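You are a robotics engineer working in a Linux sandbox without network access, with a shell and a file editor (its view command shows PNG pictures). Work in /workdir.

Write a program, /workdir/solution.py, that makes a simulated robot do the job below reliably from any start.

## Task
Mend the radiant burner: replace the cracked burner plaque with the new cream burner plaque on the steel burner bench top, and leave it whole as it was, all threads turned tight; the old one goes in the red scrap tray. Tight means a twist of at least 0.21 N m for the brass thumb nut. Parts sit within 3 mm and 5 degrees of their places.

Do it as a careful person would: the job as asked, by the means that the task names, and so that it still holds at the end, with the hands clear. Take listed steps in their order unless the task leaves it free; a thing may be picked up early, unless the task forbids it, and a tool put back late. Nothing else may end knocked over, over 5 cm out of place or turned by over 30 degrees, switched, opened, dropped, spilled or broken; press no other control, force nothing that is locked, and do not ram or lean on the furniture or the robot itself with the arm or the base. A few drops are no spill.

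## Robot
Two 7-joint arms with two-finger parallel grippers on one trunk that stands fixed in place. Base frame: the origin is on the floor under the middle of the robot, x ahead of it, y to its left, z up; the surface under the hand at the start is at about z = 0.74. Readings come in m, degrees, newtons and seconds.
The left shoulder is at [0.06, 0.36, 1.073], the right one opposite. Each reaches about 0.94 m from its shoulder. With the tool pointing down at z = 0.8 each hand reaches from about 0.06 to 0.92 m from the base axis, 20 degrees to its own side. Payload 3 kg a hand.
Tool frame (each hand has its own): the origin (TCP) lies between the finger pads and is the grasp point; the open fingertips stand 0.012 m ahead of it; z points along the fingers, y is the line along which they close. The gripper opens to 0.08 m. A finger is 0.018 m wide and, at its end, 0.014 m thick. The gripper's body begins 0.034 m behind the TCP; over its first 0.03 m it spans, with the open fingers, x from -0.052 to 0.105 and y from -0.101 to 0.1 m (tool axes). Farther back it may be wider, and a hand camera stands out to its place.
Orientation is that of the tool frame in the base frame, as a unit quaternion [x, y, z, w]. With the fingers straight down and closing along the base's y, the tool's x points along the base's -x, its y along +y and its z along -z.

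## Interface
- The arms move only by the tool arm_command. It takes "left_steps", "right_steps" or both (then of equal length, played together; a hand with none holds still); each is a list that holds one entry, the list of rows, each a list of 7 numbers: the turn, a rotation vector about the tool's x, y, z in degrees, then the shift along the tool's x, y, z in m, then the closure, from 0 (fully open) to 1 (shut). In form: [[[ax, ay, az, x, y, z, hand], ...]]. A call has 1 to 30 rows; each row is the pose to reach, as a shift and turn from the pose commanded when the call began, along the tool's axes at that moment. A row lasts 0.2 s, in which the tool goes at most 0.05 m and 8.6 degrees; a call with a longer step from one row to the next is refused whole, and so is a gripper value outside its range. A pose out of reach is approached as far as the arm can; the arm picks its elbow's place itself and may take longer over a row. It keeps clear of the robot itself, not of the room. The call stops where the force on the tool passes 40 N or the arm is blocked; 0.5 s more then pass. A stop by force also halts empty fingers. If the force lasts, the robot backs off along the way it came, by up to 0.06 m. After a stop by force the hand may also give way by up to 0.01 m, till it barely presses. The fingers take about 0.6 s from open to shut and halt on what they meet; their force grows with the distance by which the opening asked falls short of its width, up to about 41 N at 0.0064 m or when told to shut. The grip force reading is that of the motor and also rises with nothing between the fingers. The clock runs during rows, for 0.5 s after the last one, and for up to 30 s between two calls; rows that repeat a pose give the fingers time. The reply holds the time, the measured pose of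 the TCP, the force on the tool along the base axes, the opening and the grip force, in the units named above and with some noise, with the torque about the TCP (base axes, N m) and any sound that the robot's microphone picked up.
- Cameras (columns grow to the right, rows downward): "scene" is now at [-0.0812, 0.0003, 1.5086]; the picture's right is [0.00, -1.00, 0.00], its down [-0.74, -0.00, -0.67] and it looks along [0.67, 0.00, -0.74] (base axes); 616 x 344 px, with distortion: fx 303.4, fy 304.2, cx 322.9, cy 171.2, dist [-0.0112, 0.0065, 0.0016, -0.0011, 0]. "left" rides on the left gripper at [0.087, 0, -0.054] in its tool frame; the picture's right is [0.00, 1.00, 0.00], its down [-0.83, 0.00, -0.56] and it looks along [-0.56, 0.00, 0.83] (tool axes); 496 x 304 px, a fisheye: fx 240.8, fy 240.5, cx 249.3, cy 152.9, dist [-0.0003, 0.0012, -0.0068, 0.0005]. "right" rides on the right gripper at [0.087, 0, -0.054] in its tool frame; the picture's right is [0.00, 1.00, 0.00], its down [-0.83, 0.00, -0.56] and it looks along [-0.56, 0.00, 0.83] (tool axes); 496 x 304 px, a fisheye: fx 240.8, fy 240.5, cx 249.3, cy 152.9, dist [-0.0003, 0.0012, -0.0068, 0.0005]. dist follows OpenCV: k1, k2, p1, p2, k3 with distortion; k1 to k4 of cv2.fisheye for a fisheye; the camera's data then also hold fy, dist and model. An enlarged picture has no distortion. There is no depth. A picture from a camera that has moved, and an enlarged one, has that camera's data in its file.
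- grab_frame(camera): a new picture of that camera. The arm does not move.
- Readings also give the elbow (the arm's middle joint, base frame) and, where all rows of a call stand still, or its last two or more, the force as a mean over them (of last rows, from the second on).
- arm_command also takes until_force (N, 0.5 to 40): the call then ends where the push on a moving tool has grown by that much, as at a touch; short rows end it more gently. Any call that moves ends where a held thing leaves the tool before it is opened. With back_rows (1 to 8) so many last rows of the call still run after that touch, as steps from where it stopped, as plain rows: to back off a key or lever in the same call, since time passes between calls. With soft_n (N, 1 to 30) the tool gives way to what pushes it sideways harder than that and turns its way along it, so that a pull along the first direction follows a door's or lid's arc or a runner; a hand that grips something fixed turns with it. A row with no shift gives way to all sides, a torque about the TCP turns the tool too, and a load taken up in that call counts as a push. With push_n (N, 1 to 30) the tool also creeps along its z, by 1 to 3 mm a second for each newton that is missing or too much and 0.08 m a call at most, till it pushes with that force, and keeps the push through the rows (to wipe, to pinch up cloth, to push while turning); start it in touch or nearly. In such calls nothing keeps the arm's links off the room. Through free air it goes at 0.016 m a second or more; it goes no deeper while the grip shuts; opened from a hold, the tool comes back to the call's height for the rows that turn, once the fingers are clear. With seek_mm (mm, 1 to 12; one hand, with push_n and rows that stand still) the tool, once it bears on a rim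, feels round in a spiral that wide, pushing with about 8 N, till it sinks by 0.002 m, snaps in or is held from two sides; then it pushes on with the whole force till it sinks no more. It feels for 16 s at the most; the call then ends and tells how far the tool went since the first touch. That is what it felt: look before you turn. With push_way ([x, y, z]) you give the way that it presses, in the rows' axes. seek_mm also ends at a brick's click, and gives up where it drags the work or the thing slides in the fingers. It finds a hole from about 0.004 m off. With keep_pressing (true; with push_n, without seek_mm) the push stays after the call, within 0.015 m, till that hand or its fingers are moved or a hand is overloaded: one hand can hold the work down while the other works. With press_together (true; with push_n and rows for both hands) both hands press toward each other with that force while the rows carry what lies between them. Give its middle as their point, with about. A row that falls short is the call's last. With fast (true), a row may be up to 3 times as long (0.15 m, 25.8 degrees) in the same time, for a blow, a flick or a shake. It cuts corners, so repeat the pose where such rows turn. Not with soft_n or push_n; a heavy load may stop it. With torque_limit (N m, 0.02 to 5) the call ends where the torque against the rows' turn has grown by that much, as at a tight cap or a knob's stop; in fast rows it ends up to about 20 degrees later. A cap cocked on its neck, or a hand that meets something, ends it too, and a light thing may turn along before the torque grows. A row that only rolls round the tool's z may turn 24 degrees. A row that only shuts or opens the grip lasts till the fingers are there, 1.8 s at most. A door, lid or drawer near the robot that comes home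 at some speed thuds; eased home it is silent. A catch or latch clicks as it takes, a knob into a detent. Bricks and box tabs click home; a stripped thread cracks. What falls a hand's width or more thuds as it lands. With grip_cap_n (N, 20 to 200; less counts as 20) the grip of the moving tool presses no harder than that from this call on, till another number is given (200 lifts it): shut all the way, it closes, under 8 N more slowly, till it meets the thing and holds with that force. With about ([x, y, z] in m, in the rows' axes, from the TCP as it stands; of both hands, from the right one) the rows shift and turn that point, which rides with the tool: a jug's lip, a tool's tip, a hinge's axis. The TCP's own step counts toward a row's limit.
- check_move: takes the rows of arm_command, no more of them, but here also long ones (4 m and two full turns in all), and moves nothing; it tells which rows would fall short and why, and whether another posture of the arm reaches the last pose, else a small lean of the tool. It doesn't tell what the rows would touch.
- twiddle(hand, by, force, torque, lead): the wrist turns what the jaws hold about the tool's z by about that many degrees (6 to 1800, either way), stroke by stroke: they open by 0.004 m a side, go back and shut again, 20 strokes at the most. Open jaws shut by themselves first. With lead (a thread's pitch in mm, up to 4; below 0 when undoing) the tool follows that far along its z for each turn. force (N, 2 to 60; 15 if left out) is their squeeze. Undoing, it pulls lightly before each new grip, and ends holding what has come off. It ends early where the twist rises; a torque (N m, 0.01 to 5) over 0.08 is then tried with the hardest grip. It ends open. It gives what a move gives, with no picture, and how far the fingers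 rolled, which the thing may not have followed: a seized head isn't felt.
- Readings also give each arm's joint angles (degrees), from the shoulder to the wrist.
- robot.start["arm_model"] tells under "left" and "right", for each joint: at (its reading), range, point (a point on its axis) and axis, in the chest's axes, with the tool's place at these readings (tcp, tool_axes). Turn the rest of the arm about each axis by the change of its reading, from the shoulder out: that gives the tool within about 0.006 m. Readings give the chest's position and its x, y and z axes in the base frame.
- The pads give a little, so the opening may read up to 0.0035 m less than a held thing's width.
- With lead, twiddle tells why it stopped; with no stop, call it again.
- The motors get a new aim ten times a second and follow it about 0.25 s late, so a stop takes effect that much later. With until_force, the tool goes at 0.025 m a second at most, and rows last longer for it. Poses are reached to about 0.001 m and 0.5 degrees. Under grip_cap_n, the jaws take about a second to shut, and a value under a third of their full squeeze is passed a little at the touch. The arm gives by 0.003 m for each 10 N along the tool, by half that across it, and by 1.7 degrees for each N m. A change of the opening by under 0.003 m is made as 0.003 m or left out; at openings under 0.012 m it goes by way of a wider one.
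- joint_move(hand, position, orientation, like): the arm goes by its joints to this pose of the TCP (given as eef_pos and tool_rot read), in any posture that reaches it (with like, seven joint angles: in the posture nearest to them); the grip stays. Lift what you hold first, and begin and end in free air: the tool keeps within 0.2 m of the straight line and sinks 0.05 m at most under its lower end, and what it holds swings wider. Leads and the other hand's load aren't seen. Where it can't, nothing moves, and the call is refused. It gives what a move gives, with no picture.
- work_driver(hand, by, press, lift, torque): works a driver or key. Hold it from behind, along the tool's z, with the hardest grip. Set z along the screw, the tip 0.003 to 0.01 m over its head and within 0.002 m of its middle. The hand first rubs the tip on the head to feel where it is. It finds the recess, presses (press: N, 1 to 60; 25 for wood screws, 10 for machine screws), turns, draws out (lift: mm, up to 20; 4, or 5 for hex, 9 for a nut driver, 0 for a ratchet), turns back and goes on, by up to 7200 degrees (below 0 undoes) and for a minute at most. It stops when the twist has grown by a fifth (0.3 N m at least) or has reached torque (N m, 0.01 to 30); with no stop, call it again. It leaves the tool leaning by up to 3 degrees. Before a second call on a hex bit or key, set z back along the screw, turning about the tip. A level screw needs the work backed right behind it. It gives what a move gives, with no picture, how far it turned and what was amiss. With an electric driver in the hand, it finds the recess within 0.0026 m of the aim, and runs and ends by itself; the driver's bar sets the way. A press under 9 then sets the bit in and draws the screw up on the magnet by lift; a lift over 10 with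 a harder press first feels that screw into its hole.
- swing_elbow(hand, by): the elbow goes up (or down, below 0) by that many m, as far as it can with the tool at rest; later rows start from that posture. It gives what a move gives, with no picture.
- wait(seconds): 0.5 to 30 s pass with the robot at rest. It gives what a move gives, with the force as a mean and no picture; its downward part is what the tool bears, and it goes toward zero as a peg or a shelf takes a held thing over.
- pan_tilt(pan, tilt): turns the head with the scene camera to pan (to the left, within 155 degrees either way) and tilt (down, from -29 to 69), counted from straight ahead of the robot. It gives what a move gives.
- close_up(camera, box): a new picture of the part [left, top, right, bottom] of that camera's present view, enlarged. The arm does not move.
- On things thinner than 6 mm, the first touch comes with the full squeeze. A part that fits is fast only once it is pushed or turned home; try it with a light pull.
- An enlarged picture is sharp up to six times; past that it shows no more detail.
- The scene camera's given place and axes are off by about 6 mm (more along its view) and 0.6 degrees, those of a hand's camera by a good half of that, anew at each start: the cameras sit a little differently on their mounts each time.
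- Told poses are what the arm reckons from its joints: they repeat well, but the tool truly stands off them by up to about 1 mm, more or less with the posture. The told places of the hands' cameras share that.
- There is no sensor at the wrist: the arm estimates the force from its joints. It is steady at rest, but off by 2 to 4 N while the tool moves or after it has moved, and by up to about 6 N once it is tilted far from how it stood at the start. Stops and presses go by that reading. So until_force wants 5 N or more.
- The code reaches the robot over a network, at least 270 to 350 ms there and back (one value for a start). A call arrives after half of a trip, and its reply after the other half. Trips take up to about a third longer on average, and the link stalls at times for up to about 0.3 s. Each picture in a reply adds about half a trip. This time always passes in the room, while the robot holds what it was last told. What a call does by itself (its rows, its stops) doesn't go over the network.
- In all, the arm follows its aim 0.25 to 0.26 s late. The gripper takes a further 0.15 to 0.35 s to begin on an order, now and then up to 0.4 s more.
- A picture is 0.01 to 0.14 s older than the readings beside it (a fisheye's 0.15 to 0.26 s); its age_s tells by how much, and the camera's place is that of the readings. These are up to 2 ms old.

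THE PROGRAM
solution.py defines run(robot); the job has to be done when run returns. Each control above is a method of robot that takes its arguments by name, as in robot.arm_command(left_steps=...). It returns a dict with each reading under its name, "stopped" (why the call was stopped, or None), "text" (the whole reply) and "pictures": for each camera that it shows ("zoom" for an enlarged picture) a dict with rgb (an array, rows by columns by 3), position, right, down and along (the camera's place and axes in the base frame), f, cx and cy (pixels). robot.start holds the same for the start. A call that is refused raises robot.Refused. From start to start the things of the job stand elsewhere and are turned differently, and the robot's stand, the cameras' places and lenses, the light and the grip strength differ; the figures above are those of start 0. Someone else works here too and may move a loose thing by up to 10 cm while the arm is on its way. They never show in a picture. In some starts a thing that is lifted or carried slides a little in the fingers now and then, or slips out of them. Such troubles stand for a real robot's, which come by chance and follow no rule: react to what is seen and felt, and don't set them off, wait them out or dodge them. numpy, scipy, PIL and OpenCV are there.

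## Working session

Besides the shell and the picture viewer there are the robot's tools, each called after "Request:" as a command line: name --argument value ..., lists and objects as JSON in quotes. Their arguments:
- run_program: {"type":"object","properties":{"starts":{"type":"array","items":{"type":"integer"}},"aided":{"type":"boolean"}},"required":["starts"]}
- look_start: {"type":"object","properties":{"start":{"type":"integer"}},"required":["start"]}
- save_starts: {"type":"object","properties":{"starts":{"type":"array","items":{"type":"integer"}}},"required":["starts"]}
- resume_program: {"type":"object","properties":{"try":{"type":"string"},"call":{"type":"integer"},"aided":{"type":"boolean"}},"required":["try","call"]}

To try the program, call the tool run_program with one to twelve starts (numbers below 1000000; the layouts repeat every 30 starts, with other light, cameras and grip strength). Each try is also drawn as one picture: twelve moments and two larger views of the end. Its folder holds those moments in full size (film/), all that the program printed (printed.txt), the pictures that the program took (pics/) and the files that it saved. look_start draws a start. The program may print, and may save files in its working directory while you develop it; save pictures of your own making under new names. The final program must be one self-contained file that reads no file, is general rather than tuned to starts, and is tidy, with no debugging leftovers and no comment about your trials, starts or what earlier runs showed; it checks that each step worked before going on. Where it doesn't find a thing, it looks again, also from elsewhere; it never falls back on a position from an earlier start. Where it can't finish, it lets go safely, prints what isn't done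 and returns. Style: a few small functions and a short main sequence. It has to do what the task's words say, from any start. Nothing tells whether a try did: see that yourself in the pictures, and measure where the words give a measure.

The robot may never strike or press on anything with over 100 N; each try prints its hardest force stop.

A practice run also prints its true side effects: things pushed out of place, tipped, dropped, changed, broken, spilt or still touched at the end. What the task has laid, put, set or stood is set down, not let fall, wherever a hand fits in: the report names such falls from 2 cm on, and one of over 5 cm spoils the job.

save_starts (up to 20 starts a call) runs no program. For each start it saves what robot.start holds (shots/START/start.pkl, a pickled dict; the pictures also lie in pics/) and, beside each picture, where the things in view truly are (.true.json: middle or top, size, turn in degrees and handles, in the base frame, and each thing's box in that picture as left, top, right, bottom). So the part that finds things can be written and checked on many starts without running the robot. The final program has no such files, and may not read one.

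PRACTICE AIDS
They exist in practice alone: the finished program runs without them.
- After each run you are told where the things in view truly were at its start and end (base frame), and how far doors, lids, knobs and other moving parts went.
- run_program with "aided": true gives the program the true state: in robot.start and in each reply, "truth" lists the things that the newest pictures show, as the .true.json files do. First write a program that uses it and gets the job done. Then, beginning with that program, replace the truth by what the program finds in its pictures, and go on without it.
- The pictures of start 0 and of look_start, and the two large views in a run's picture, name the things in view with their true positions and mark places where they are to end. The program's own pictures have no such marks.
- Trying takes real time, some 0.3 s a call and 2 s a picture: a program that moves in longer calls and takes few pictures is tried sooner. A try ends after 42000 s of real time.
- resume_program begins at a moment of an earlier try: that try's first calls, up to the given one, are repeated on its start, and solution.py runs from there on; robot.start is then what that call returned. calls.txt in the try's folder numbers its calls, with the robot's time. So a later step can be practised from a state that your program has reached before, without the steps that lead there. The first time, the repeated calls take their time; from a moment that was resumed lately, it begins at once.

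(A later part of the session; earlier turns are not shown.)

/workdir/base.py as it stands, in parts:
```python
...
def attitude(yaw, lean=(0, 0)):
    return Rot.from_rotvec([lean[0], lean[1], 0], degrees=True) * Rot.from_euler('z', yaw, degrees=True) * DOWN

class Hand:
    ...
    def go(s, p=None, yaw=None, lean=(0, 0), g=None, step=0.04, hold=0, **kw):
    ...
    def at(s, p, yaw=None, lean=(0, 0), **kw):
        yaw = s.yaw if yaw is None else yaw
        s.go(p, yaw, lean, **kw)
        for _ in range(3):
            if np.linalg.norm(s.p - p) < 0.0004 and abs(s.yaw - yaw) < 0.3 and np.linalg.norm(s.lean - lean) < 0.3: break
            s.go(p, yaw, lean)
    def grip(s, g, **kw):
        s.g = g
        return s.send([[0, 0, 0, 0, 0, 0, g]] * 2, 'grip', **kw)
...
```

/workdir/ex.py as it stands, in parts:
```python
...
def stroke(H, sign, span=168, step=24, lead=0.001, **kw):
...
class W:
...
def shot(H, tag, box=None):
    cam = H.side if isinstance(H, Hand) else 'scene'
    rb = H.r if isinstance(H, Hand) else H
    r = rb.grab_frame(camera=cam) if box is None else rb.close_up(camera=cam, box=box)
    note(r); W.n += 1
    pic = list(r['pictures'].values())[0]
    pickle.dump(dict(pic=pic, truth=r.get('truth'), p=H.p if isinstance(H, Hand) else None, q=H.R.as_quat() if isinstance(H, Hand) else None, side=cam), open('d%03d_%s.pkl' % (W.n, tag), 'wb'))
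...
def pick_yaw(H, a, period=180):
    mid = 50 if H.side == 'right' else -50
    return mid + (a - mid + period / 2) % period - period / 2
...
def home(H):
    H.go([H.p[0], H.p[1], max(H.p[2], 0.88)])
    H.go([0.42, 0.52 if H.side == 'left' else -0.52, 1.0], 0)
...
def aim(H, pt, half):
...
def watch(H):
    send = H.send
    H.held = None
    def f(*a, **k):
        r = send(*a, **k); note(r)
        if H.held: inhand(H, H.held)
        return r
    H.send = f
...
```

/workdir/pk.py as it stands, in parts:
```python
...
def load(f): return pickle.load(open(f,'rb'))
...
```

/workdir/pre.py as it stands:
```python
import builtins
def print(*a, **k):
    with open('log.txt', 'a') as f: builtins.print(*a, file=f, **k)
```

View /tmp/m.png

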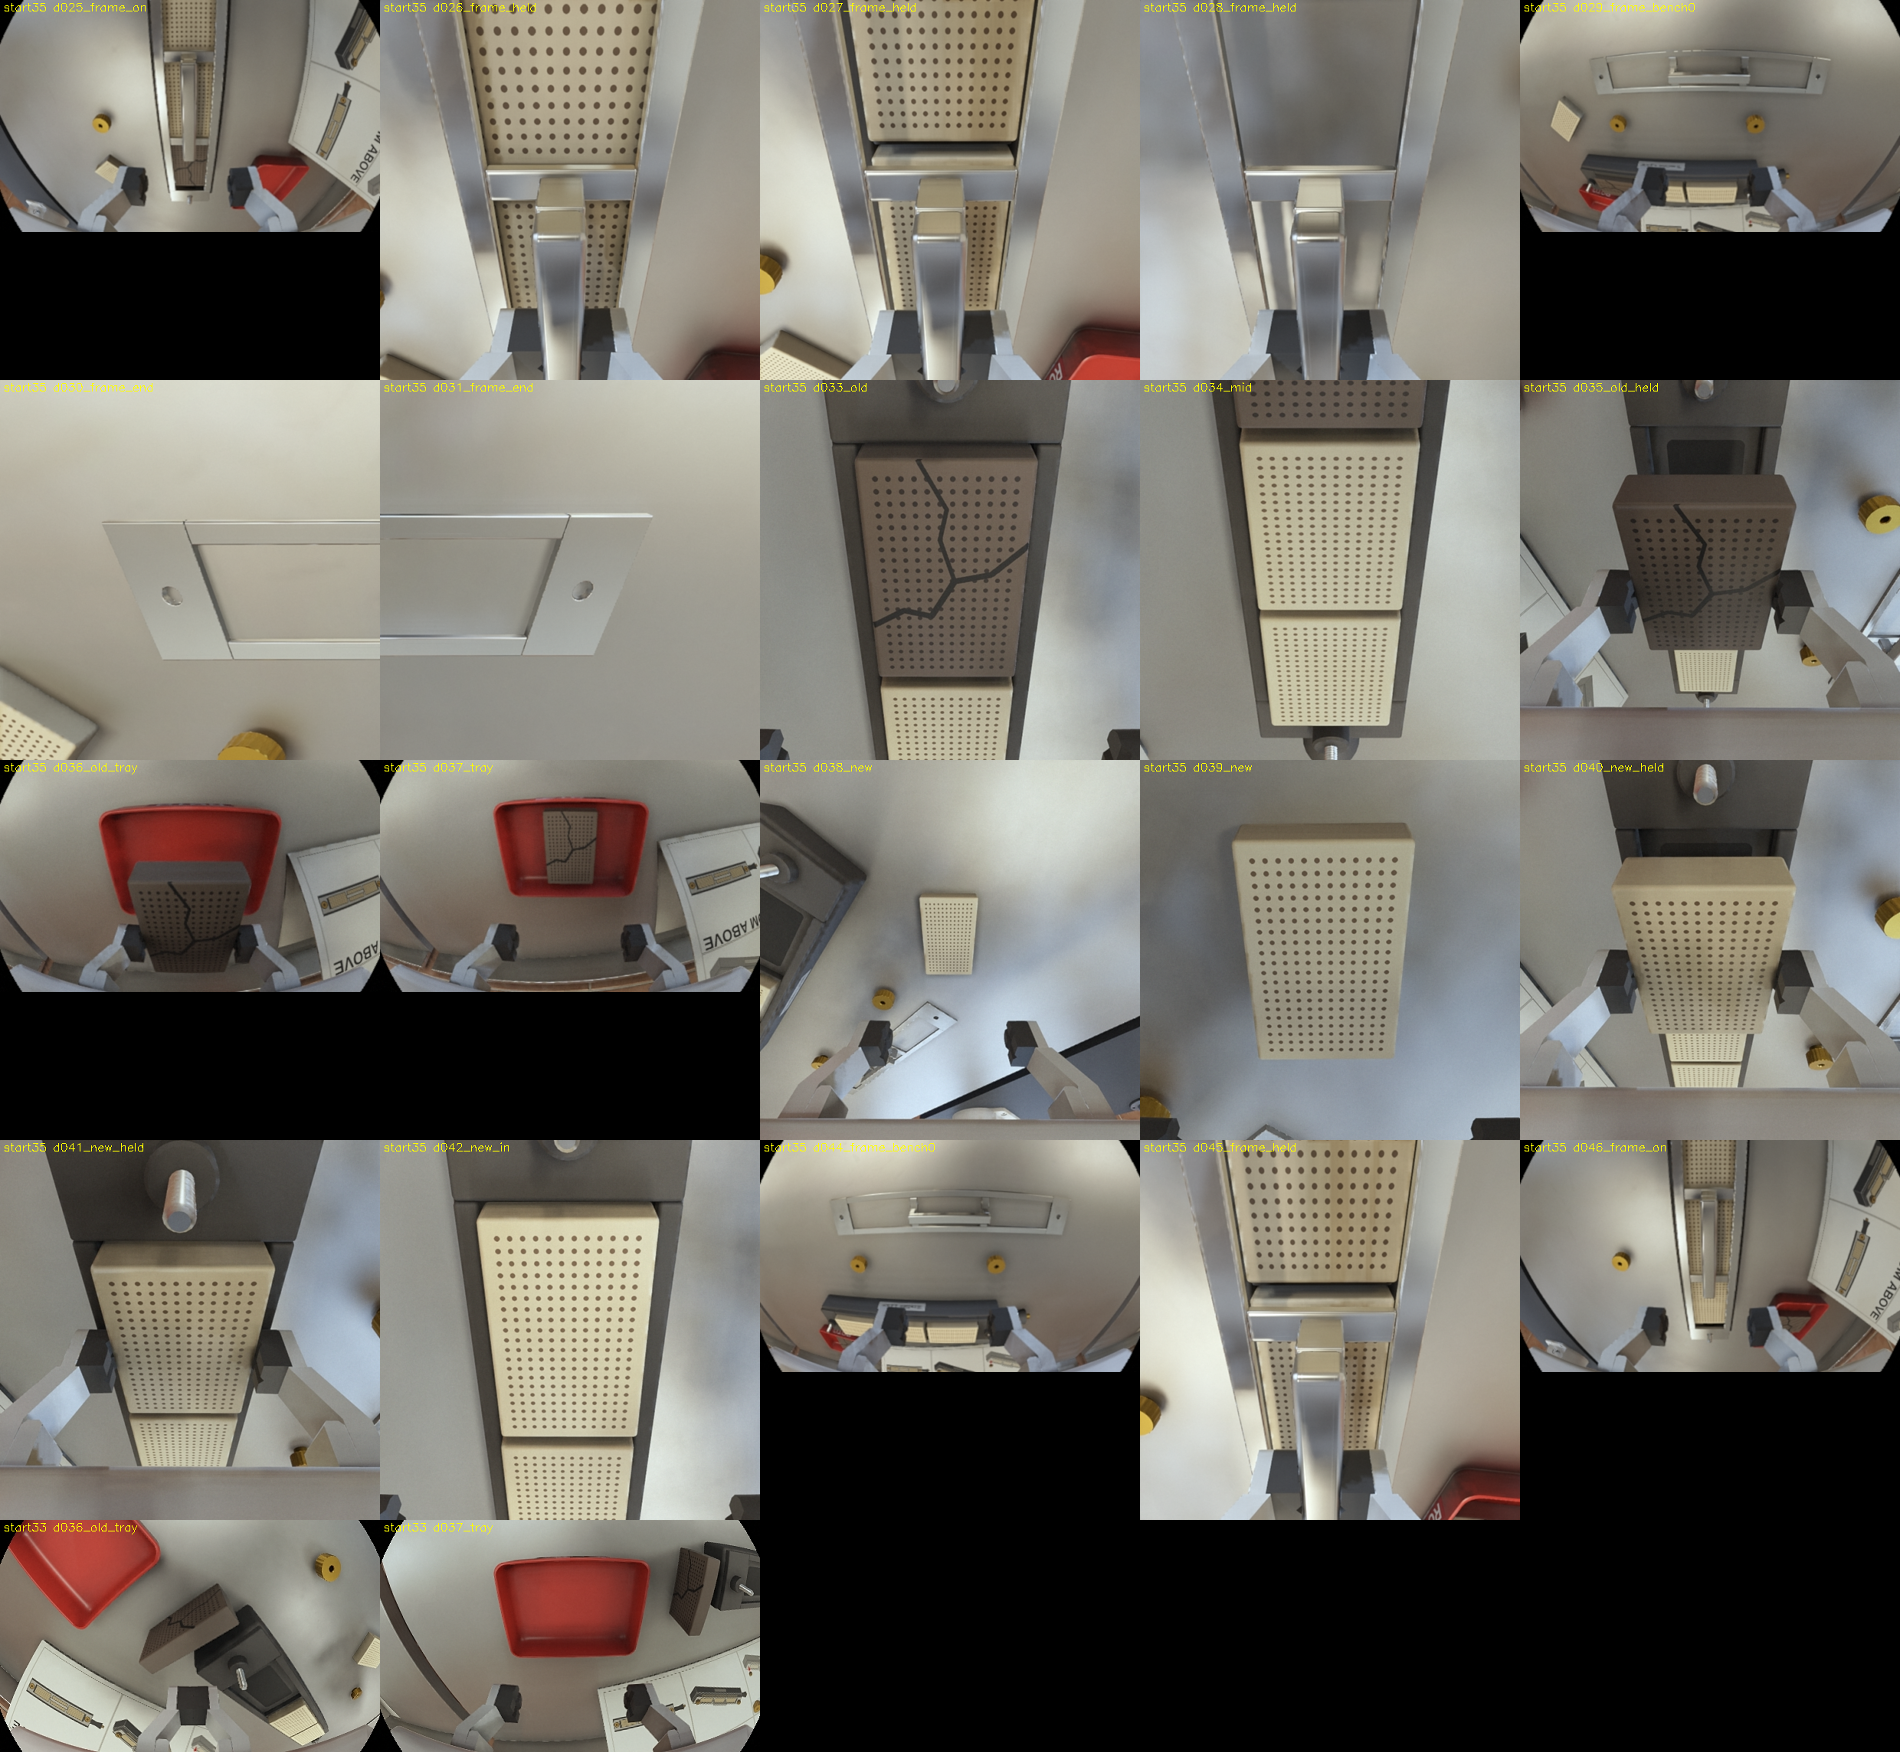

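```bash
cd /workdir; cat > ex2.py <<'EOF'
import os, pickle
exec(open('/workdir/ex.py').read().split('def run(robot)')[0]) if False else None
EOF
python3 - <<'EOF'
src=open('/workdir/ex.py').read().split('def run(robot)')[0]
src+='''
import os
def split(R, near):
    z = R.apply([0, 0, 1]); ax = np.cross([0, 0, -1], z); n = np.linalg.norm(ax)
    lean = np.degrees(np.arctan2(n, -z[2])) * ax[:2] / (n + 1e-12)
    x = (Rot.from_rotvec([*lean, 0], degrees=True).inv() * R).apply([-1, 0, 0])
    return near + (np.degrees(np.arctan2(x[1], x[0])) - near + 180) % 360 - 180, lean
def read(s, r):
    s.last = r
    s.p = np.array(r[s.side + '_eef_pos']); s.R = Rot.from_quat(r[s.side + '_tool_rot'])
    s.width = r[s.side + '_width']
    s.yaw, s.lean = split(s.R, s.yaw)
Hand.read = read
def goR(H, p, R, near=None, **kw):
    yaw, lean = split(R, H.yaw if near is None else near)
    return H.go(p, yaw, lean, **kw)
def chk(H, p, R):
    row = [*(H.R.inv() * R).as_rotvec(degrees=True), *H.R.inv().apply(np.array(p) - H.p), H.g]
    r = H.r.check_move(**{H.side + '_steps': [[list(map(float, row))]]})
    print('CHECK', p, {k: v for k, v in r.items() if k not in ('pictures', 'truth')})
def touch(H, xy, yaw, axis, angs, g):
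    for a in angs:
        R = attitude(yaw) * Rot.from_rotvec(np.array(axis) * a, degrees=True)
        if axis[1]: z = 0.74 + max(0.016, (0.105 if a < 0 else 0.052) * abs(np.sin(np.radians(a))) - 0.034 * np.cos(np.radians(a))) + 0.012
        else: z = 0.74 + max(0.012 + 0.06 * abs(np.sin(np.radians(a))), 0.1 * abs(np.sin(np.radians(a))) - 0.034 * np.cos(np.radians(a))) + 0.012
        if abs(a) > 50: z += 0.04
        goR(H, [*xy, z + 0.02], R, g=g); goR(H, [*xy, z], R, hold=1)
        for _ in range(2):
            r = goR(H, [*xy, 0.745], R, until_force=6, step=0.003)
            if r['stopped']: break
        print('TOUCH axis', axis, 'ang', a, 'g', g, 'h %.4f' % (H.p[2] - 0.74), 'xdown %.2f' % R.apply([1, 0, 0])[2], r[H.side + '_contact_force'], r[H.side + '_wrist_torque'])
        goR(H, [*xy, z + 0.03], R)
def run(robot):
    print(os.getcwd())
    R = Hand(robot, 'right'); L = Hand(robot, 'left')
    print(robot.start['arm_model'])
    home(R); home(L)
    robot.pan_tilt(pan=0, tilt=49)
    r = robot.grab_frame(camera='scene')
    c = [t['centre'] for t in r['truth'] if 'frame' in t['name']][0]
    W.things['bx'], W.things['by'] = c[:2]
    shot(robot, 'scene')
    T = W.things
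    n = T['new'][0]
    key = (round(c[0], 3), round(c[1], 2))
    print(key, T)
    mode = MODES[key]
    if mode == 'shape':
        L.go([0.45, 0.2, 1.0], 0)
        L.go([0.45, 0.0, 1.15], 0, (0, -90)); 
        for yaw in (0, -90):
            for g in (0, 0.6):
                L.go([0.62, 0.0, 1.0], yaw, (0, -45), g=g, hold=3); shot(robot, 'hand', [220, 60, 420, 260])
        L.go([0.45, 0.2, 1.0], 0)
        xy = [0.5, 0.45]
        touch(L, xy, 0, [0, 1, 0], [0, 30, 45, 55, 65, 75, -20, -30, -40], 0.5)
        touch(L, xy, 0, [1, 0, 0], [15, 30, 45, 60], 0.6)
        touch(L, xy, 0, [1, 0, 0], [15, 30, 45, 60], 0.0)
        touch(L, xy, 0, [1, 0, 0], [30, 45], 1.0)
    if mode == 'over':
        watch(R); watch(L)
        k = 'nutR'; H = R; c = T[k][0]
        H.go([c[0], c[1], 0.86], -45, g=0.4); H.at([c[0], c[1], 0.817])
        for i in range(14): stroke(H, -1)
        H.grip(1); H.held = k
        H.go(H.p + [0, 0, 0.022], until_force=8, step=0.004)
        H.go([0.48, -0.05, 0.9], 0)
        W.things['by'] = 9
        A, B = R, L
        for rep in range(2):
            P = np.array([0.48, 0.0, 0.90])
            RA = attitude(45, (90, 0)); RB = attitude(45, (-90, 0))
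            RR = attitude(45 + 45, (90, 0)) if rep else attitude(45, (90, 0))
            RL = attitude(-90 + 90, (-90, 0)) if rep else attitude(-45, (-90, 0))
            print('AXES', RR.as_matrix().round(2), RL.as_matrix().round(2))
            rot = {R: RR, L: RL}; sg = {R: -1, L: 1}
            chk(A, P + [0, sg[A] * 0.006, 0], rot[A])
            goR(A, P + [0, sg[A] * 0.006, 0], rot[A]); goR(A, P + [0, sg[A] * 0.006, 0], rot[A])
            goR(B, P + [0, sg[B] * 0.08, 0], rot[B], g=0.4); shot(B, 'over', aim(B, P, 0.05)); shot(robot, 'over', [200, 100, 440, 330])
            chk(B, P + [0, sg[B] * 0.003, 0], rot[B])
            goR(B, P + [0, sg[B] * 0.003, 0], rot[B], until_force=8, step=0.005); shot(B, 'over', aim(B, P, 0.04)); shot(robot, 'over', [270, 150, 370, 250])
            B.grip(1); A.held = None; B.held = k; A.read(B.last); A.grip(0.4)
            goR(A, P + [0, sg[A] * 0.08, 0], rot[A]); A.go([0.45, sg[A] * 0.25, 0.95], 0); home(A)
            B.read(A.last); B.go([0.48, 0, 0.88], 0); B.go([0.48, 0, 0.78], 0); shot(B, 'nut_held', aim(B, B.p, 0.03))
            B.go([0.48, 0, 0.745], until_force=6, step=0.003); B.held = None; B.grip(0.4); B.go([0.48, 0, 0.82]); shot(B, 'nut_bench', aim(B, T[k][0], 0.03)); print(T[k])
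            c = T[k][0]; B.at([c[0], c[1], 0.7535]); B.grip(1); B.held = k; B.go([c[0], c[1], 0.88])
            A, B = B, A
        A.go([0.48, 0, 0.78], 0); A.go([0.48, 0, 0.745], until_force=6, step=0.003); A.grip(0.4); home(A)
    if mode == 'plaque':
        n, ny, _ = T['new']; H = R
        H.go([n[0], n[1], 0.85], pick_yaw(R, ny), g=0.1); shot(H, 'new', aim(H, n, 0.1)); n, ny, _ = T['new']
        H.go([n[0], n[1], 0.80], pick_yaw(R, ny), g=0.1); shot(H, 'new', aim(H, n, 0.1)); n, ny, _ = T['new']
        H.go([n[0], n[1], 0.80], pick_yaw(R, ny), g=0.1)
        H.at([n[0], n[1], 0.757]); H.grip(1); H.go([n[0], n[1], 0.9]); H.go([0.5, 0, 0.95], 90, (90, 0))
        L.go([0.5, 0.15, 0.95], -90, (-90, 0)); shot(L, 'under'); shot(L, 'under', aim(L, H.p, 0.07)); home(L)
        H.go([0.5, 0, 0.9], 90); H.go([0.5, 0, 0.78], 90);  H.go([0.5, 0, 0.745], until_force=6, step=0.003); H.grip(0.1); home(H)
'''
import json,pickle,numpy as np
for s in range(30):
    t=json.load(open(f'/workdir/shots/{s}/pics/000_scene.true.json')) if False else None
open('/workdir/ex2.py','w').write(src)
EOF
cat tab.py; python3 tab.py
```

```text
import json,pickle,numpy as np,cv2
for s in range(30):
    T={}
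    for c in ['scene','left','right']:
        for t in json.load(open(f'shots/{s}/pics/000_{c}.true.json'))['things']:
            if 'centre' in t: T[(t['name'],tuple(t['centre']))]=t
    d=pickle.load(open(f'shots/{s}/start.pkl','rb'))
    print('==',s,d['left_eef_pos'],d['right_eef_pos'],d['head pan, tilt'],d['chest position'])
    for k in sorted(T):
        t=T[k]; print('   ',t['name'],t['centre'],t['size'],t['yaw'],t['tilt'])
== 0 [0.4702, 0.2651, 1.0382] [0.4805, -0.0676, 1.0162] [0.2, 47.9] [-0.0, 0.0, 1.073]
    brass thumb nut [0.725, -0.022, 0.811] [0.028, 0.028, 0.018] -90.0 0
    brass thumb nut [0.725, 0.302, 0.811] [0.028, 0.028, 0.018] -90.0 0
    cracked burner plaque [0.725, 0.046, 0.789] [0.088, 0.054, 0.018] -90.0 0
    cream burner plaque [0.559, -0.143, 0.749] [0.088, 0.054, 0.018] 106.0 0
    cream burner plaque [0.725, 0.14, 0.789] [0.088, 0.054, 0.018] -90.0 0
    cream burner plaque [0.725, 0.234, 0.789] [0.088, 0.054, 0.018] -90.0 0
    plaque clamp frame [0.725, 0.14, 0.813] [0.356, 0.06, 0.031] -90.0 0
    radiant burner body [0.725, 0.176, 0.778] [0.432, 0.076, 0.077] -90.0 0
    red scrap tray [0.522, 0.165, 0.756] [0.15, 0.115, 0.032] 45.0 0
== 1 [0.5251, 0.3244, 1.0134] [0.5683, -0.1304, 1.0177] [8.1, 52.1] [-0.0001, -0.0002, 1.073]
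    brass thumb nut [0.625, -0.022, 0.811] [0.028, 0.028, 0.018] -90.0 0
    brass thumb nut [0.625, 0.302, 0.811] [0.028, 0.028, 0.018] -90.0 0
    cracked burner plaque [0.625, 0.046, 0.789] [0.088, 0.054, 0.018] -90.0 0
    cream burner plaque [0.36, -0.155, 0.749] [0.088, 0.054, 0.018] -104.0 0
    cream burner plaque [0.625, 0.14, 0.789] [0.088, 0.054, 0.018] -90.0 0
    cream burner plaque [0.625, 0.234, 0.789] [0.088, 0.054, 0.018] -90.0 0
    leaflet [0.843, 0.133, 0.873] [0.42, 0.193, 0.265] -92.0 0
    plaque clamp frame [0.625, 0.14, 0.813] [0.356, 0.06, 0.031] -90.0 0
    radiant burner body [0.625, 0.176, 0.778] [0.432, 0.076, 0.077] -90.0 0
    red scrap tray [0.443, 0.126, 0.756] [0.15, 0.115, 0.032] 165.0 0
== 2 [0.4444, 0.3339, 1.1071] [0.4078, -0.0442, 1.1] [11.3, 49.5] [-0.0001, -0.0001, 1.0729]
    brass thumb nut [0.625, 0.028, 0.811] [0.028, 0.028, 0.018] -90.0 0
    brass thumb nut [0.625, 0.352, 0.811] [0.028, 0.028, 0.018] -90.0 0
    cracked burner plaque [0.625, 0.096, 0.789] [0.088, 0.054, 0.018] -90.0 0
    cream burner plaque [0.473, 0.021, 0.749] [0.088, 0.054, 0.018] 95.0 0
    cream burner plaque [0.625, 0.19, 0.789] [0.088, 0.054, 0.018] -90.0 0
    cream burner plaque [0.625, 0.284, 0.789] [0.088, 0.054, 0.018] -90.0 0
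    plaque clamp frame [0.625, 0.19, 0.813] [0.356, 0.06, 0.031] -90.0 0
    radiant burner body [0.625, 0.226, 0.778] [0.432, 0.076, 0.077] -90.0 0
    red scrap tray [0.549, -0.138, 0.756] [0.15, 0.115, 0.032] 118.0 0
== 3 [0.5852, 0.3405, 1.1094] [0.5853, -0.2847, 1.1136] [0.3, 49.4] [-0.0002, 0.0001, 1.0731]
    brass thumb nut [0.625, -0.122, 0.811] [0.028, 0.028, 0.018] -90.0 0
    brass thumb nut [0.625, 0.202, 0.811] [0.028, 0.028, 0.018] -90.0 0
    cracked burner plaque [0.625, -0.054, 0.789] [0.088, 0.054, 0.018] -90.0 0
    cream burner plaque [0.445, 0.088, 0.749] [0.088, 0.054, 0.018] 123.0 0
    cream burner plaque [0.625, 0.04, 0.789] [0.088, 0.054, 0.018] -90.0 0
    cream burner plaque [0.625, 0.134, 0.789] [0.088, 0.054, 0.018] -90.0 0
    plaque clamp frame [0.625, 0.04, 0.813] [0.356, 0.06, 0.031] -90.0 0
    red scrap tray [0.653, -0.309, 0.756] [0.15, 0.115, 0.032] -98.0 0
== 4 [0.4782, 0.4027, 1.022] [0.6456, -0.1732, 1.0139] [6.5, 44.4] [-0.0002, 0.0, 1.0728]
    brass thumb nut [0.725, 0.028, 0.811] [0.028, 0.028, 0.018] -90.0 0
    brass thumb nut [0.725, 0.352, 0.811] [0.028, 0.028, 0.018] -90.0 0
    cracked burner plaque [0.725, 0.096, 0.789] [0.088, 0.054, 0.018] -90.0 0
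    cream burner plaque [0.59, 0.064, 0.749] [0.088, 0.054, 0.018] 172.0 0
    cream burner plaque [0.725, 0.19, 0.789] [0.088, 0.054, 0.018] -90.0 0
    cream burner plaque [0.725, 0.284, 0.789] [0.088, 0.054, 0.018] -90.0 0
    plaque clamp frame [0.725, 0.19, 0.813] [0.356, 0.06, 0.031] -90.0 0
    radiant burner body [0.725, 0.226, 0.778] [0.432, 0.076, 0.077] -90.0 0
    red scrap tray [0.754, -0.077, 0.756] [0.15, 0.115, 0.032] 12.0 0
== 5 [0.5084, 0.4331, 1.0511] [0.6219, -0.1251, 1.0228] [5.4, 47.4] [0.0003, -0.0001, 1.073]
    brass thumb nut [0.625, 0.028, 0.811] [0.028, 0.028, 0.018] -90.0 0
    brass thumb nut [0.625, 0.352, 0.811] [0.028, 0.028, 0.018] -90.0 0
    cracked burner plaque [0.625, 0.096, 0.789] [0.088, 0.054, 0.018] -90.0 0
    cream burner plaque [0.492, 0.004, 0.749] [0.088, 0.054, 0.018] -48.0 0
    cream burner plaque [0.625, 0.19, 0.789] [0.088, 0.054, 0.018] -90.0 0
    cream burner plaque [0.625, 0.284, 0.789] [0.088, 0.054, 0.018] -90.0 0
    leaflet [0.864, 0.305, 0.873] [0.42, 0.193, 0.265] -84.0 0
    plaque clamp frame [0.625, 0.19, 0.813] [0.356, 0.06, 0.031] -90.0 0
    radiant burner body [0.625, 0.226, 0.778] [0.432, 0.076, 0.077] -90.0 0
    red scrap tray [0.778, -0.018, 0.756] [0.15, 0.115, 0.032] -100.0 0
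== 6 [0.5416, 0.2869, 1.0533] [0.5711, -0.1963, 1.0484] [-0.6, 46.1] [-0.0001, -0.0001, 1.0731]
    brass thumb nut [0.725, -0.072, 0.811] [0.028, 0.028, 0.018] -90.0 0
    brass thumb nut [0.725, 0.252, 0.811] [0.028, 0.028, 0.018] -90.0 0
    cracked burner plaque [0.725, -0.004, 0.789] [0.088, 0.054, 0.018] -90.0 0
    cream burner plaque [0.555, -0.082, 0.749] [0.088, 0.054, 0.018] 149.0 0
    cream burner plaque [0.725, 0.09, 0.789] [0.088, 0.054, 0.018] -90.0 0
    cream burner plaque [0.725, 0.184, 0.789] [0.088, 0.054, 0.018] -90.0 0
    plaque clamp frame [0.725, 0.09, 0.813] [0.356, 0.06, 0.031] -90.0 0
    radiant burner body [0.725, 0.126, 0.778] [0.432, 0.076, 0.077] -90.0 0
    red scrap tray [0.739, -0.26, 0.756] [0.15, 0.115, 0.032] -74.0 0
== 7 [0.5001, 0.3025, 1.0285] [0.5393, -0.1252, 1.0823] [-3.4, 48.5] [0.0, 0.0, 1.073]
    brass thumb nut [0.725, -0.072, 0.811] [0.028, 0.028, 0.018] -90.0 0
    brass thumb nut [0.725, 0.252, 0.811] [0.028, 0.028, 0.018] -90.0 0
    cracked burner plaque [0.725, -0.004, 0.789] [0.088, 0.054, 0.018] -90.0 0
    cream burner plaque [0.443, -0.038, 0.749] [0.088, 0.054, 0.018] 124.0 0
    cream burner plaque [0.725, 0.09, 0.789] [0.088, 0.054, 0.018] -90.0 0
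    cream burner plaque [0.725, 0.184, 0.789] [0.088, 0.054, 0.018] -90.0 0
    plaque clamp frame [0.725, 0.09, 0.813] [0.356, 0.06, 0.031] -90.0 0
    radiant burner body [0.725, 0.126, 0.778] [0.432, 0.076, 0.077] -90.0 0
    red scrap tray [0.708, -0.193, 0.756] [0.15, 0.115, 0.032] -166.0 0
== 8 [0.5514, 0.3639, 1.0616] [0.5842, -0.1563, 1.0327] [-0.8, 47.2] [-0.0, -0.0, 1.073]
    brass thumb nut [0.675, -0.022, 0.811] [0.028, 0.028, 0.018] -90.0 0
    brass thumb nut [0.675, 0.302, 0.811] [0.028, 0.028, 0.018] -90.0 0
    cracked burner plaque [0.675, 0.046, 0.789] [0.088, 0.054, 0.018] -90.0 0
    cream burner plaque [0.544, 0.174, 0.749] [0.088, 0.054, 0.018] -78.0 0
    cream burner plaque [0.675, 0.14, 0.789] [0.088, 0.054, 0.018] -90.0 0
    cream burner plaque [0.675, 0.234, 0.789] [0.088, 0.054, 0.018] -90.0 0
    plaque clamp frame [0.675, 0.14, 0.813] [0.356, 0.06, 0.031] -90.0 0
    radiant burner body [0.675, 0.176, 0.778] [0.432, 0.076, 0.077] -90.0 0
    red scrap tray [0.621, -0.169, 0.756] [0.15, 0.115, 0.032] -104.0 0
== 9 [0.5102, 0.221, 1.0855] [0.5365, -0.2552, 1.046] [-3.8, 44.8] [0.0001, 0.0001, 1.0729]
    brass thumb nut [0.725, -0.122, 0.811] [0.028, 0.028, 0.018] -90.0 0
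    brass thumb nut [0.725, 0.202, 0.811] [0.028, 0.028, 0.018] -90.0 0
    cracked burner plaque [0.725, -0.054, 0.789] [0.088, 0.054, 0.018] -90.0 0
    cream burner plaque [0.604, 0.145, 0.749] [0.088, 0.054, 0.018] -154.0 0
    cream burner plaque [0.725, 0.04, 0.789] [0.088, 0.054, 0.018] -90.0 0
    cream burner plaque [0.725, 0.134, 0.789] [0.088, 0.054, 0.018] -90.0 0
    plaque clamp frame [0.725, 0.04, 0.813] [0.356, 0.06, 0.031] -90.0 0
    radiant burner body [0.725, 0.076, 0.778] [0.432, 0.076, 0.077] -90.0 0
    red scrap tray [0.771, -0.289, 0.756] [0.15, 0.115, 0.032] -113.0 0
== 10 [0.5332, 0.1332, 1.0945] [0.475, -0.2168, 1.0409] [-14.5, 46.6] [-0.0001, -0.0001, 1.073]
    brass thumb nut [0.675, -0.172, 0.811] [0.028, 0.028, 0.018] -90.0 0
    brass thumb nut [0.675, 0.152, 0.811] [0.028, 0.028, 0.018] -90.0 0
    cracked burner plaque [0.675, -0.104, 0.789] [0.088, 0.054, 0.018] -90.0 0
    cream burner plaque [0.437, -0.296, 0.749] [0.088, 0.054, 0.018] -154.0 0
    cream burner plaque [0.675, -0.01, 0.789] [0.088, 0.054, 0.018] -90.0 0
    cream burner plaque [0.675, 0.084, 0.789] [0.088, 0.054, 0.018] -90.0 0
    leaflet [0.853, -0.01, 0.873] [0.42, 0.193, 0.265] -84.0 0
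    plaque clamp frame [0.675, -0.01, 0.813] [0.356, 0.06, 0.031] -90.0 0
    radiant burner body [0.675, 0.026, 0.778] [0.432, 0.076, 0.077] -90.0 0
    red scrap tray [0.779, -0.332, 0.756] [0.15, 0.115, 0.032] -81.0 0
== 11 [0.5159, 0.4154, 1.0833] [0.4833, -0.0392, 1.0217] [11.8, 47.9] [-0.0003, -0.0, 1.073]
    brass thumb nut [0.675, 0.028, 0.811] [0.028, 0.028, 0.018] -90.0 0
    brass thumb nut [0.675, 0.352, 0.811] [0.028, 0.028, 0.018] -90.0 0
    cracked burner plaque [0.675, 0.096, 0.789] [0.088, 0.054, 0.018] -90.0 0
    cream burner plaque [0.526, 0.26, 0.749] [0.088, 0.054, 0.018] -28.0 0
    cream burner plaque [0.675, 0.19, 0.789] [0.088, 0.054, 0.018] -90.0 0
    cream burner plaque [0.675, 0.284, 0.789] [0.088, 0.054, 0.018] -90.0 0
    plaque clamp frame [0.675, 0.19, 0.813] [0.356, 0.06, 0.031] -90.0 0
    radiant burner body [0.675, 0.226, 0.778] [0.432, 0.076, 0.077] -90.0 0
    red scrap tray [0.593, -0.134, 0.756] [0.15, 0.115, 0.032] 18.0 0
== 12 [0.5207, 0.4021, 1.1145] [0.5671, -0.1299, 1.0778] [-1.9, 49.7] [-0.0001, -0.0001, 1.073]
    brass thumb nut [0.625, -0.022, 0.811] [0.028, 0.028, 0.018] -90.0 0
    brass thumb nut [0.625, 0.302, 0.811] [0.028, 0.028, 0.018] -90.0 0
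    cracked burner plaque [0.625, 0.046, 0.789] [0.088, 0.054, 0.018] -90.0 0
    cream burner plaque [0.463, 0.134, 0.749] [0.088, 0.054, 0.018] -64.0 0
    cream burner plaque [0.625, 0.14, 0.789] [0.088, 0.054, 0.018] -90.0 0
    cream burner plaque [0.625, 0.234, 0.789] [0.088, 0.054, 0.018] -90.0 0
    leaflet [0.892, 0.016, 0.873] [0.42, 0.193, 0.265] -96.0 0
    plaque clamp frame [0.625, 0.14, 0.813] [0.356, 0.06, 0.031] -90.0 0
    radiant burner body [0.625, 0.176, 0.778] [0.432, 0.076, 0.077] -90.0 0
    red scrap tray [0.636, -0.167, 0.756] [0.15, 0.115, 0.032] -121.0 0
== 13 [0.5488, 0.2342, 1.1062] [0.6108, -0.3275, 1.0779] [-3.1, 45.2] [-0.0, -0.0, 1.0731]
    brass thumb nut [0.725, -0.172, 0.811] [0.028, 0.028, 0.018] -90.0 0
    brass thumb nut [0.725, 0.152, 0.811] [0.028, 0.028, 0.018] -90.0 0
    cracked burner plaque [0.725, -0.104, 0.789] [0.088, 0.054, 0.018] -90.0 0
    cream burner plaque [0.58, -0.077, 0.749] [0.088, 0.054, 0.018] 18.0 0
    cream burner plaque [0.725, -0.01, 0.789] [0.088, 0.054, 0.018] -90.0 0
    cream burner plaque [0.725, 0.084, 0.789] [0.088, 0.054, 0.018] -90.0 0
    plaque clamp frame [0.725, -0.01, 0.813] [0.356, 0.06, 0.031] -90.0 0
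    red scrap tray [0.83, -0.356, 0.756] [0.15, 0.115, 0.032] -113.0 0
== 14 [0.4956, 0.3249, 1.0141] [0.5054, -0.128, 1.0949] [8.9, 45.6] [-0.0001, -0.0, 1.0729]
    brass thumb nut [0.725, -0.022, 0.811] [0.028, 0.028, 0.018] -90.0 0
    brass thumb nut [0.725, 0.302, 0.811] [0.028, 0.028, 0.018] -90.0 0
    cracked burner plaque [0.725, 0.046, 0.789] [0.088, 0.054, 0.018] -90.0 0
    cream burner plaque [0.569, -0.132, 0.749] [0.088, 0.054, 0.018] 101.0 0
    cream burner plaque [0.725, 0.14, 0.789] [0.088, 0.054, 0.018] -90.0 0
    cream burner plaque [0.725, 0.234, 0.789] [0.088, 0.054, 0.018] -90.0 0
    plaque clamp frame [0.725, 0.14, 0.813] [0.356, 0.06, 0.031] -90.0 0
    radiant burner body [0.725, 0.176, 0.778] [0.432, 0.076, 0.077] -90.0 0
    red scrap tray [0.568, 0.121, 0.756] [0.15, 0.115, 0.032] 97.0 0
== 15 [0.5546, 0.2361, 1.038] [0.5206, -0.2951, 1.0286] [-22.4, 38.8] [0.0, 0.0001, 1.073]
    brass thumb nut [0.725, -0.122, 0.811] [0.028, 0.028, 0.018] -90.0 0
    brass thumb nut [0.725, 0.202, 0.811] [0.028, 0.028, 0.018] -90.0 0
    cracked burner plaque [0.725, -0.054, 0.789] [0.088, 0.054, 0.018] -90.0 0
    cream burner plaque [0.546, -0.274, 0.749] [0.088, 0.054, 0.018] 1.0 0
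    cream burner plaque [0.725, 0.04, 0.789] [0.088, 0.054, 0.018] -90.0 0
    cream burner plaque [0.725, 0.134, 0.789] [0.088, 0.054, 0.018] -90.0 0
    leaflet [0.915, 0.138, 0.873] [0.42, 0.193, 0.265] -95.0 0
    plaque clamp frame [0.725, 0.04, 0.813] [0.356, 0.06, 0.031] -90.0 0
    radiant burner body [0.725, 0.076, 0.778] [0.432, 0.076, 0.077] -90.0 0
    red scrap tray [0.808, -0.296, 0.756] [0.15, 0.115, 0.032] -70.0 0
== 16 [0.5607, 0.2811, 1.0802] [0.5223, -0.1826, 1.078] [-2.7, 46.5] [0.0, 0.0, 1.073]
    brass thumb nut [0.775, -0.072, 0.811] [0.028, 0.028, 0.018] -90.0 0
    brass thumb nut [0.775, 0.252, 0.811] [0.028, 0.028, 0.018] -90.0 0
    cracked burner plaque [0.775, -0.004, 0.789] [0.088, 0.054, 0.018] -90.0 0
    cream burner plaque [0.752, -0.178, 0.749] [0.088, 0.054, 0.018] -37.0 0
    cream burner plaque [0.775, 0.09, 0.789] [0.088, 0.054, 0.018] -90.0 0
    cream burner plaque [0.775, 0.184, 0.789] [0.088, 0.054, 0.018] -90.0 0
    plaque clamp frame [0.775, 0.09, 0.813] [0.356, 0.06, 0.031] -90.0 0
    radiant burner body [0.775, 0.126, 0.778] [0.432, 0.076, 0.077] -90.0 0
    red scrap tray [0.545, 0.003, 0.756] [0.15, 0.115, 0.032] 93.0 0
== 17 [0.5665, 0.3156, 1.0487] [0.5403, -0.1129, 1.0646] [4.1, 43.4] [0.0001, 0.0001, 1.073]
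    brass thumb nut [0.775, -0.022, 0.811] [0.028, 0.028, 0.018] -90.0 0
    brass thumb nut [0.775, 0.302, 0.811] [0.028, 0.028, 0.018] -90.0 0
    cracked burner plaque [0.775, 0.046, 0.789] [0.088, 0.054, 0.018] -90.0 0
    cream burner plaque [0.656, -0.048, 0.749] [0.088, 0.054, 0.018] -122.0 0
    cream burner plaque [0.775, 0.14, 0.789] [0.088, 0.054, 0.018] -90.0 0
    cream burner plaque [0.775, 0.234, 0.789] [0.088, 0.054, 0.018] -90.0 0
    plaque clamp frame [0.775, 0.14, 0.813] [0.356, 0.06, 0.031] -90.0 0
    radiant burner body [0.775, 0.176, 0.778] [0.432, 0.076, 0.077] -90.0 0
    red scrap tray [0.826, -0.178, 0.756] [0.15, 0.115, 0.032] -99.0 0
== 18 [0.5485, 0.3722, 1.0497] [0.5068, -0.1622, 1.0914] [-4.0, 46.8] [0.0001, 0.0, 1.0731]
    brass thumb nut [0.725, -0.072, 0.811] [0.028, 0.028, 0.018] -90.0 0
    brass thumb nut [0.725, 0.252, 0.811] [0.028, 0.028, 0.018] -90.0 0
    cracked burner plaque [0.725, -0.004, 0.789] [0.088, 0.054, 0.018] -90.0 0
    cream burner plaque [0.603, 0.091, 0.749] [0.088, 0.054, 0.018] 54.0 0
    cream burner plaque [0.725, 0.09, 0.789] [0.088, 0.054, 0.018] -90.0 0
    cream burner plaque [0.725, 0.184, 0.789] [0.088, 0.054, 0.018] -90.0 0
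    plaque clamp frame [0.725, 0.09, 0.813] [0.356, 0.06, 0.031] -90.0 0
    radiant burner body [0.725, 0.126, 0.778] [0.432, 0.076, 0.077] -90.0 0
    red scrap tray [0.518, -0.217, 0.756] [0.15, 0.115, 0.032] 76.0 0
== 19 [0.463, 0.303, 1.006] [0.5287, -0.1604, 1.0614] [-4.3, 49.2] [-0.0001, 0.0001, 1.0732]
    brass thumb nut [0.625, -0.022, 0.811] [0.028, 0.028, 0.018] -90.0 0
    brass thumb nut [0.625, 0.302, 0.811] [0.028, 0.028, 0.018] -90.0 0
    cracked burner plaque [0.625, 0.046, 0.789] [0.088, 0.054, 0.018] -90.0 0
    cream burner plaque [0.476, -0.051, 0.749] [0.088, 0.054, 0.018] 19.0 0
    cream burner plaque [0.625, 0.14, 0.789] [0.088, 0.054, 0.018] -90.0 0
    cream burner plaque [0.625, 0.234, 0.789] [0.088, 0.054, 0.018] -90.0 0
    leaflet [0.832, 0.273, 0.873] [0.42, 0.193, 0.265] -81.0 0
    plaque clamp frame [0.625, 0.14, 0.813] [0.356, 0.06, 0.031] -90.0 0
    radiant burner body [0.625, 0.176, 0.778] [0.432, 0.076, 0.077] -90.0 0
    red scrap tray [0.679, -0.233, 0.756] [0.15, 0.115, 0.032] -31.0 0
== 20 [0.4874, 0.2833, 1.0979] [0.5246, -0.105, 1.0474] [-1.1, 52.3] [0.0, 0.0, 1.0731]
    brass thumb nut [0.625, -0.022, 0.811] [0.028, 0.028, 0.018] -90.0 0
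    brass thumb nut [0.625, 0.302, 0.811] [0.028, 0.028, 0.018] -90.0 0
    cracked burner plaque [0.625, 0.046, 0.789] [0.088, 0.054, 0.018] -90.0 0
    cream burner plaque [0.374, -0.034, 0.749] [0.088, 0.054, 0.018] -148.0 0
    cream burner plaque [0.625, 0.14, 0.789] [0.088, 0.054, 0.018] -90.0 0
    cream burner plaque [0.625, 0.234, 0.789] [0.088, 0.054, 0.018] -90.0 0
    plaque clamp frame [0.625, 0.14, 0.813] [0.356, 0.06, 0.031] -90.0 0
    radiant burner body [0.625, 0.176, 0.778] [0.432, 0.076, 0.077] -90.0 0
    red scrap tray [0.617, -0.144, 0.756] [0.15, 0.115, 0.032] -81.0 0
== 21 [0.5769, 0.2173, 1.0858] [0.5612, -0.2437, 1.1049] [-2.2, 46.8] [-0.0002, 0.0, 1.0729]
    brass thumb nut [0.725, -0.122, 0.811] [0.028, 0.028, 0.018] -90.0 0
    brass thumb nut [0.725, 0.202, 0.811] [0.028, 0.028, 0.018] -90.0 0
    cracked burner plaque [0.725, -0.054, 0.789] [0.088, 0.054, 0.018] -90.0 0
    cream burner plaque [0.471, -0.155, 0.749] [0.088, 0.054, 0.018] -71.0 0
    cream burner plaque [0.725, 0.04, 0.789] [0.088, 0.054, 0.018] -90.0 0
    cream burner plaque [0.725, 0.134, 0.789] [0.088, 0.054, 0.018] -90.0 0
    plaque clamp frame [0.725, 0.04, 0.813] [0.356, 0.06, 0.031] -90.0 0
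    radiant burner body [0.725, 0.076, 0.778] [0.432, 0.076, 0.077] -90.0 0
    red scrap tray [0.767, -0.318, 0.756] [0.15, 0.115, 0.032] -78.0 0
== 22 [0.6098, 0.1827, 1.0846] [0.4767, -0.2615, 1.0079] [-9.3, 50.5] [0.0001, 0.0001, 1.073]
    brass thumb nut [0.625, -0.172, 0.811] [0.028, 0.028, 0.018] -90.0 0
    brass thumb nut [0.625, 0.152, 0.811] [0.028, 0.028, 0.018] -90.0 0
    cracked burner plaque [0.625, -0.104, 0.789] [0.088, 0.054, 0.018] -90.0 0
    cream burner plaque [0.625, -0.01, 0.789] [0.088, 0.054, 0.018] -90.0 0
    cream burner plaque [0.625, 0.084, 0.789] [0.088, 0.054, 0.018] -90.0 0
    cream burner plaque [0.661, -0.327, 0.749] [0.088, 0.054, 0.018] -68.0 0
    plaque clamp frame [0.625, -0.01, 0.813] [0.356, 0.06, 0.031] -90.0 0
    radiant burner body [0.625, 0.026, 0.778] [0.432, 0.076, 0.077] -90.0 0
    red scrap tray [0.426, -0.129, 0.756] [0.15, 0.115, 0.032] 37.0 0
== 23 [0.444, 0.2969, 1.058] [0.5605, -0.1095, 1.1072] [-1.3, 47.3] [-0.0001, 0.0002, 1.073]
    brass thumb nut [0.625, -0.072, 0.811] [0.028, 0.028, 0.018] -90.0 0
    brass thumb nut [0.625, 0.252, 0.811] [0.028, 0.028, 0.018] -90.0 0
    cracked burner plaque [0.625, -0.004, 0.789] [0.088, 0.054, 0.018] -90.0 0
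    cream burner plaque [0.518, 0.165, 0.749] [0.088, 0.054, 0.018] 107.0 0
    cream burner plaque [0.625, 0.09, 0.789] [0.088, 0.054, 0.018] -90.0 0
    cream burner plaque [0.625, 0.184, 0.789] [0.088, 0.054, 0.018] -90.0 0
    plaque clamp frame [0.625, 0.09, 0.813] [0.356, 0.06, 0.031] -90.0 0
    radiant burner body [0.625, 0.126, 0.778] [0.432, 0.076, 0.077] -90.0 0
    red scrap tray [0.685, -0.209, 0.756] [0.15, 0.115, 0.032] -109.0 0
== 24 [0.4911, 0.2651, 1.0161] [0.5588, -0.2331, 1.0788] [-1.8, 49.2] [-0.0003, -0.0, 1.073]
    brass thumb nut [0.625, -0.072, 0.811] [0.028, 0.028, 0.018] -90.0 0
    brass thumb nut [0.625, 0.252, 0.811] [0.028, 0.028, 0.018] -90.0 0
    cracked burner plaque [0.625, -0.004, 0.789] [0.088, 0.054, 0.018] -90.0 0
    cream burner plaque [0.498, 0.004, 0.749] [0.088, 0.054, 0.018] -53.0 0
    cream burner plaque [0.625, 0.09, 0.789] [0.088, 0.054, 0.018] -90.0 0
    cream burner plaque [0.625, 0.184, 0.789] [0.088, 0.054, 0.018] -90.0 0
    leaflet [0.821, 0.04, 0.873] [0.42, 0.193, 0.265] -86.0 0
    plaque clamp frame [0.625, 0.09, 0.813] [0.356, 0.06, 0.031] -90.0 0
    radiant burner body [0.625, 0.126, 0.778] [0.432, 0.076, 0.077] -90.0 0
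    red scrap tray [0.596, -0.202, 0.756] [0.15, 0.115, 0.032] -87.0 0
== 25 [0.4984, 0.2556, 1.0662] [0.4826, -0.1782, 1.1139] [-0.3, 49.5] [0.0, -0.0, 1.0731]
    brass thumb nut [0.625, -0.022, 0.811] [0.028, 0.028, 0.018] -90.0 0
    brass thumb nut [0.625, 0.302, 0.811] [0.028, 0.028, 0.018] -90.0 0
    cracked burner plaque [0.625, 0.046, 0.789] [0.088, 0.054, 0.018] -90.0 0
    cream burner plaque [0.46, -0.077, 0.749] [0.088, 0.054, 0.018] 166.0 0
    cream burner plaque [0.625, 0.14, 0.789] [0.088, 0.054, 0.018] -90.0 0
    cream burner plaque [0.625, 0.234, 0.789] [0.088, 0.054, 0.018] -90.0 0
    plaque clamp frame [0.625, 0.14, 0.813] [0.356, 0.06, 0.031] -90.0 0
    radiant burner body [0.625, 0.176, 0.778] [0.432, 0.076, 0.077] -90.0 0
    red scrap tray [0.631, -0.168, 0.756] [0.15, 0.115, 0.032] -45.0 0
== 26 [0.5974, 0.25, 1.0857] [0.5562, -0.2491, 1.0383] [2.4, 49.4] [-0.0, 0.0, 1.0732]
    brass thumb nut [0.675, -0.072, 0.811] [0.028, 0.028, 0.018] -90.0 0
    brass thumb nut [0.675, 0.252, 0.811] [0.028, 0.028, 0.018] -90.0 0
    cracked burner plaque [0.675, -0.004, 0.789] [0.088, 0.054, 0.018] -90.0 0
    cream burner plaque [0.43, -0.12, 0.749] [0.088, 0.054, 0.018] 47.0 0
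    cream burner plaque [0.675, 0.09, 0.789] [0.088, 0.054, 0.018] -90.0 0
    cream burner plaque [0.675, 0.184, 0.789] [0.088, 0.054, 0.018] -90.0 0
    leaflet [0.925, 0.209, 0.873] [0.42, 0.193, 0.265] -85.0 0
    plaque clamp frame [0.675, 0.09, 0.813] [0.356, 0.06, 0.031] -90.0 0
    radiant burner body [0.675, 0.126, 0.778] [0.432, 0.076, 0.077] -90.0 0
    red scrap tray [0.802, -0.227, 0.756] [0.15, 0.115, 0.032] -75.0 0
== 27 [0.6169, 0.2322, 1.0337] [0.5084, -0.2444, 1.0935] [-6.4, 46.6] [0.0, -0.0002, 1.0733]
    brass thumb nut [0.725, -0.172, 0.811] [0.028, 0.028, 0.018] -90.0 0
    brass thumb nut [0.725, 0.152, 0.811] [0.028, 0.028, 0.018] -90.0 0
    cracked burner plaque [0.725, -0.104, 0.789] [0.088, 0.054, 0.018] -90.0 0
    cream burner plaque [0.508, -0.012, 0.749] [0.088, 0.054, 0.018] 132.0 0
    cream burner plaque [0.725, -0.01, 0.789] [0.088, 0.054, 0.018] -90.0 0
    cream burner plaque [0.725, 0.084, 0.789] [0.088, 0.054, 0.018] -90.0 0
    plaque clamp frame [0.725, -0.01, 0.813] [0.356, 0.06, 0.031] -90.0 0
    radiant burner body [0.725, 0.026, 0.778] [0.432, 0.076, 0.077] -90.0 0
    red scrap tray [0.737, -0.356, 0.756] [0.15, 0.115, 0.032] 162.0 0
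== 28 [0.4824, 0.1987, 1.0471] [0.632, -0.1754, 1.1067] [-5.0, 50.7] [-0.0001, -0.0, 1.073]
    brass thumb nut [0.625, -0.072, 0.811] [0.028, 0.028, 0.018] -90.0 0
    brass thumb nut [0.625, 0.252, 0.811] [0.028, 0.028, 0.018] -90.0 0
    cracked burner plaque [0.625, -0.004, 0.789] [0.088, 0.054, 0.018] -90.0 0
    cream burner plaque [0.482, 0.007, 0.749] [0.088, 0.054, 0.018] -146.0 0
    cream burner plaque [0.625, 0.09, 0.789] [0.088, 0.054, 0.018] -90.0 0
    cream burner plaque [0.625, 0.184, 0.789] [0.088, 0.054, 0.018] -90.0 0
    leaflet [0.867, 0.177, 0.873] [0.42, 0.193, 0.265] -100.0 0
    plaque clamp frame [0.625, 0.09, 0.813] [0.356, 0.06, 0.031] -90.0 0
    radiant burner body [0.625, 0.126, 0.778] [0.432, 0.076, 0.077] -90.0 0
    red scrap tray [0.6, -0.212, 0.756] [0.15, 0.115, 0.032] -7.0 0
== 29 [0.5421, 0.3563, 1.087] [0.6061, -0.1134, 1.0688] [11.3, 48.8] [0.0, -0.0001, 1.073]
    brass thumb nut [0.625, 0.028, 0.811] [0.028, 0.028, 0.018] -90.0 0
    brass thumb nut [0.625, 0.352, 0.811] [0.028, 0.028, 0.018] -90.0 0
    cracked burner plaque [0.625, 0.096, 0.789] [0.088, 0.054, 0.018] -90.0 0
    cream burner plaque [0.482, -0.019, 0.749] [0.088, 0.054, 0.018] -20.0 0
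    cream burner plaque [0.625, 0.19, 0.789] [0.088, 0.054, 0.018] -90.0 0
    cream burner plaque [0.625, 0.284, 0.789] [0.088, 0.054, 0.018] -90.0 0
    leaflet [0.798, 0.302, 0.873] [0.42, 0.193, 0.265] -91.0 0
    plaque clamp frame [0.625, 0.19, 0.813] [0.356, 0.06, 0.031] -90.0 0
    radiant burner body [0.625, 0.226, 0.778] [0.432, 0.076, 0.077] -90.0 0
    red scrap tray [0.743, -0.135, 0.756] [0.15, 0.115, 0.032] -113.0 0
```

```bash
cd /workdir; python3 - <<'EOF'
s=open('ex2.py').read()
s=s.replace("""            RR = attitude(45 + 45, (90, 0)) if rep else attitude(45, (90, 0))
            RL = attitude(-90 + 90, (-90, 0)) if rep else attitude(-45, (-90, 0))""","""            RR = attitude(45, (90, 0)) if rep else attitude(0, (90, 0))
            RL = attitude(45, (-90, 0)) if rep else attitude(-90, (-90, 0))""")
s=s.replace("def run(robot):","MODES={(0.725,0.14):'shape',(0.725,0.04):'over',(0.675,-0.01):'plaque'}\ndef run(robot):")
open('ex2.py','w').write(s)
EOF
cat pre.py base.py ex2.py > solution.py; python3 -c "import solution"
```

```text
(no output)
```

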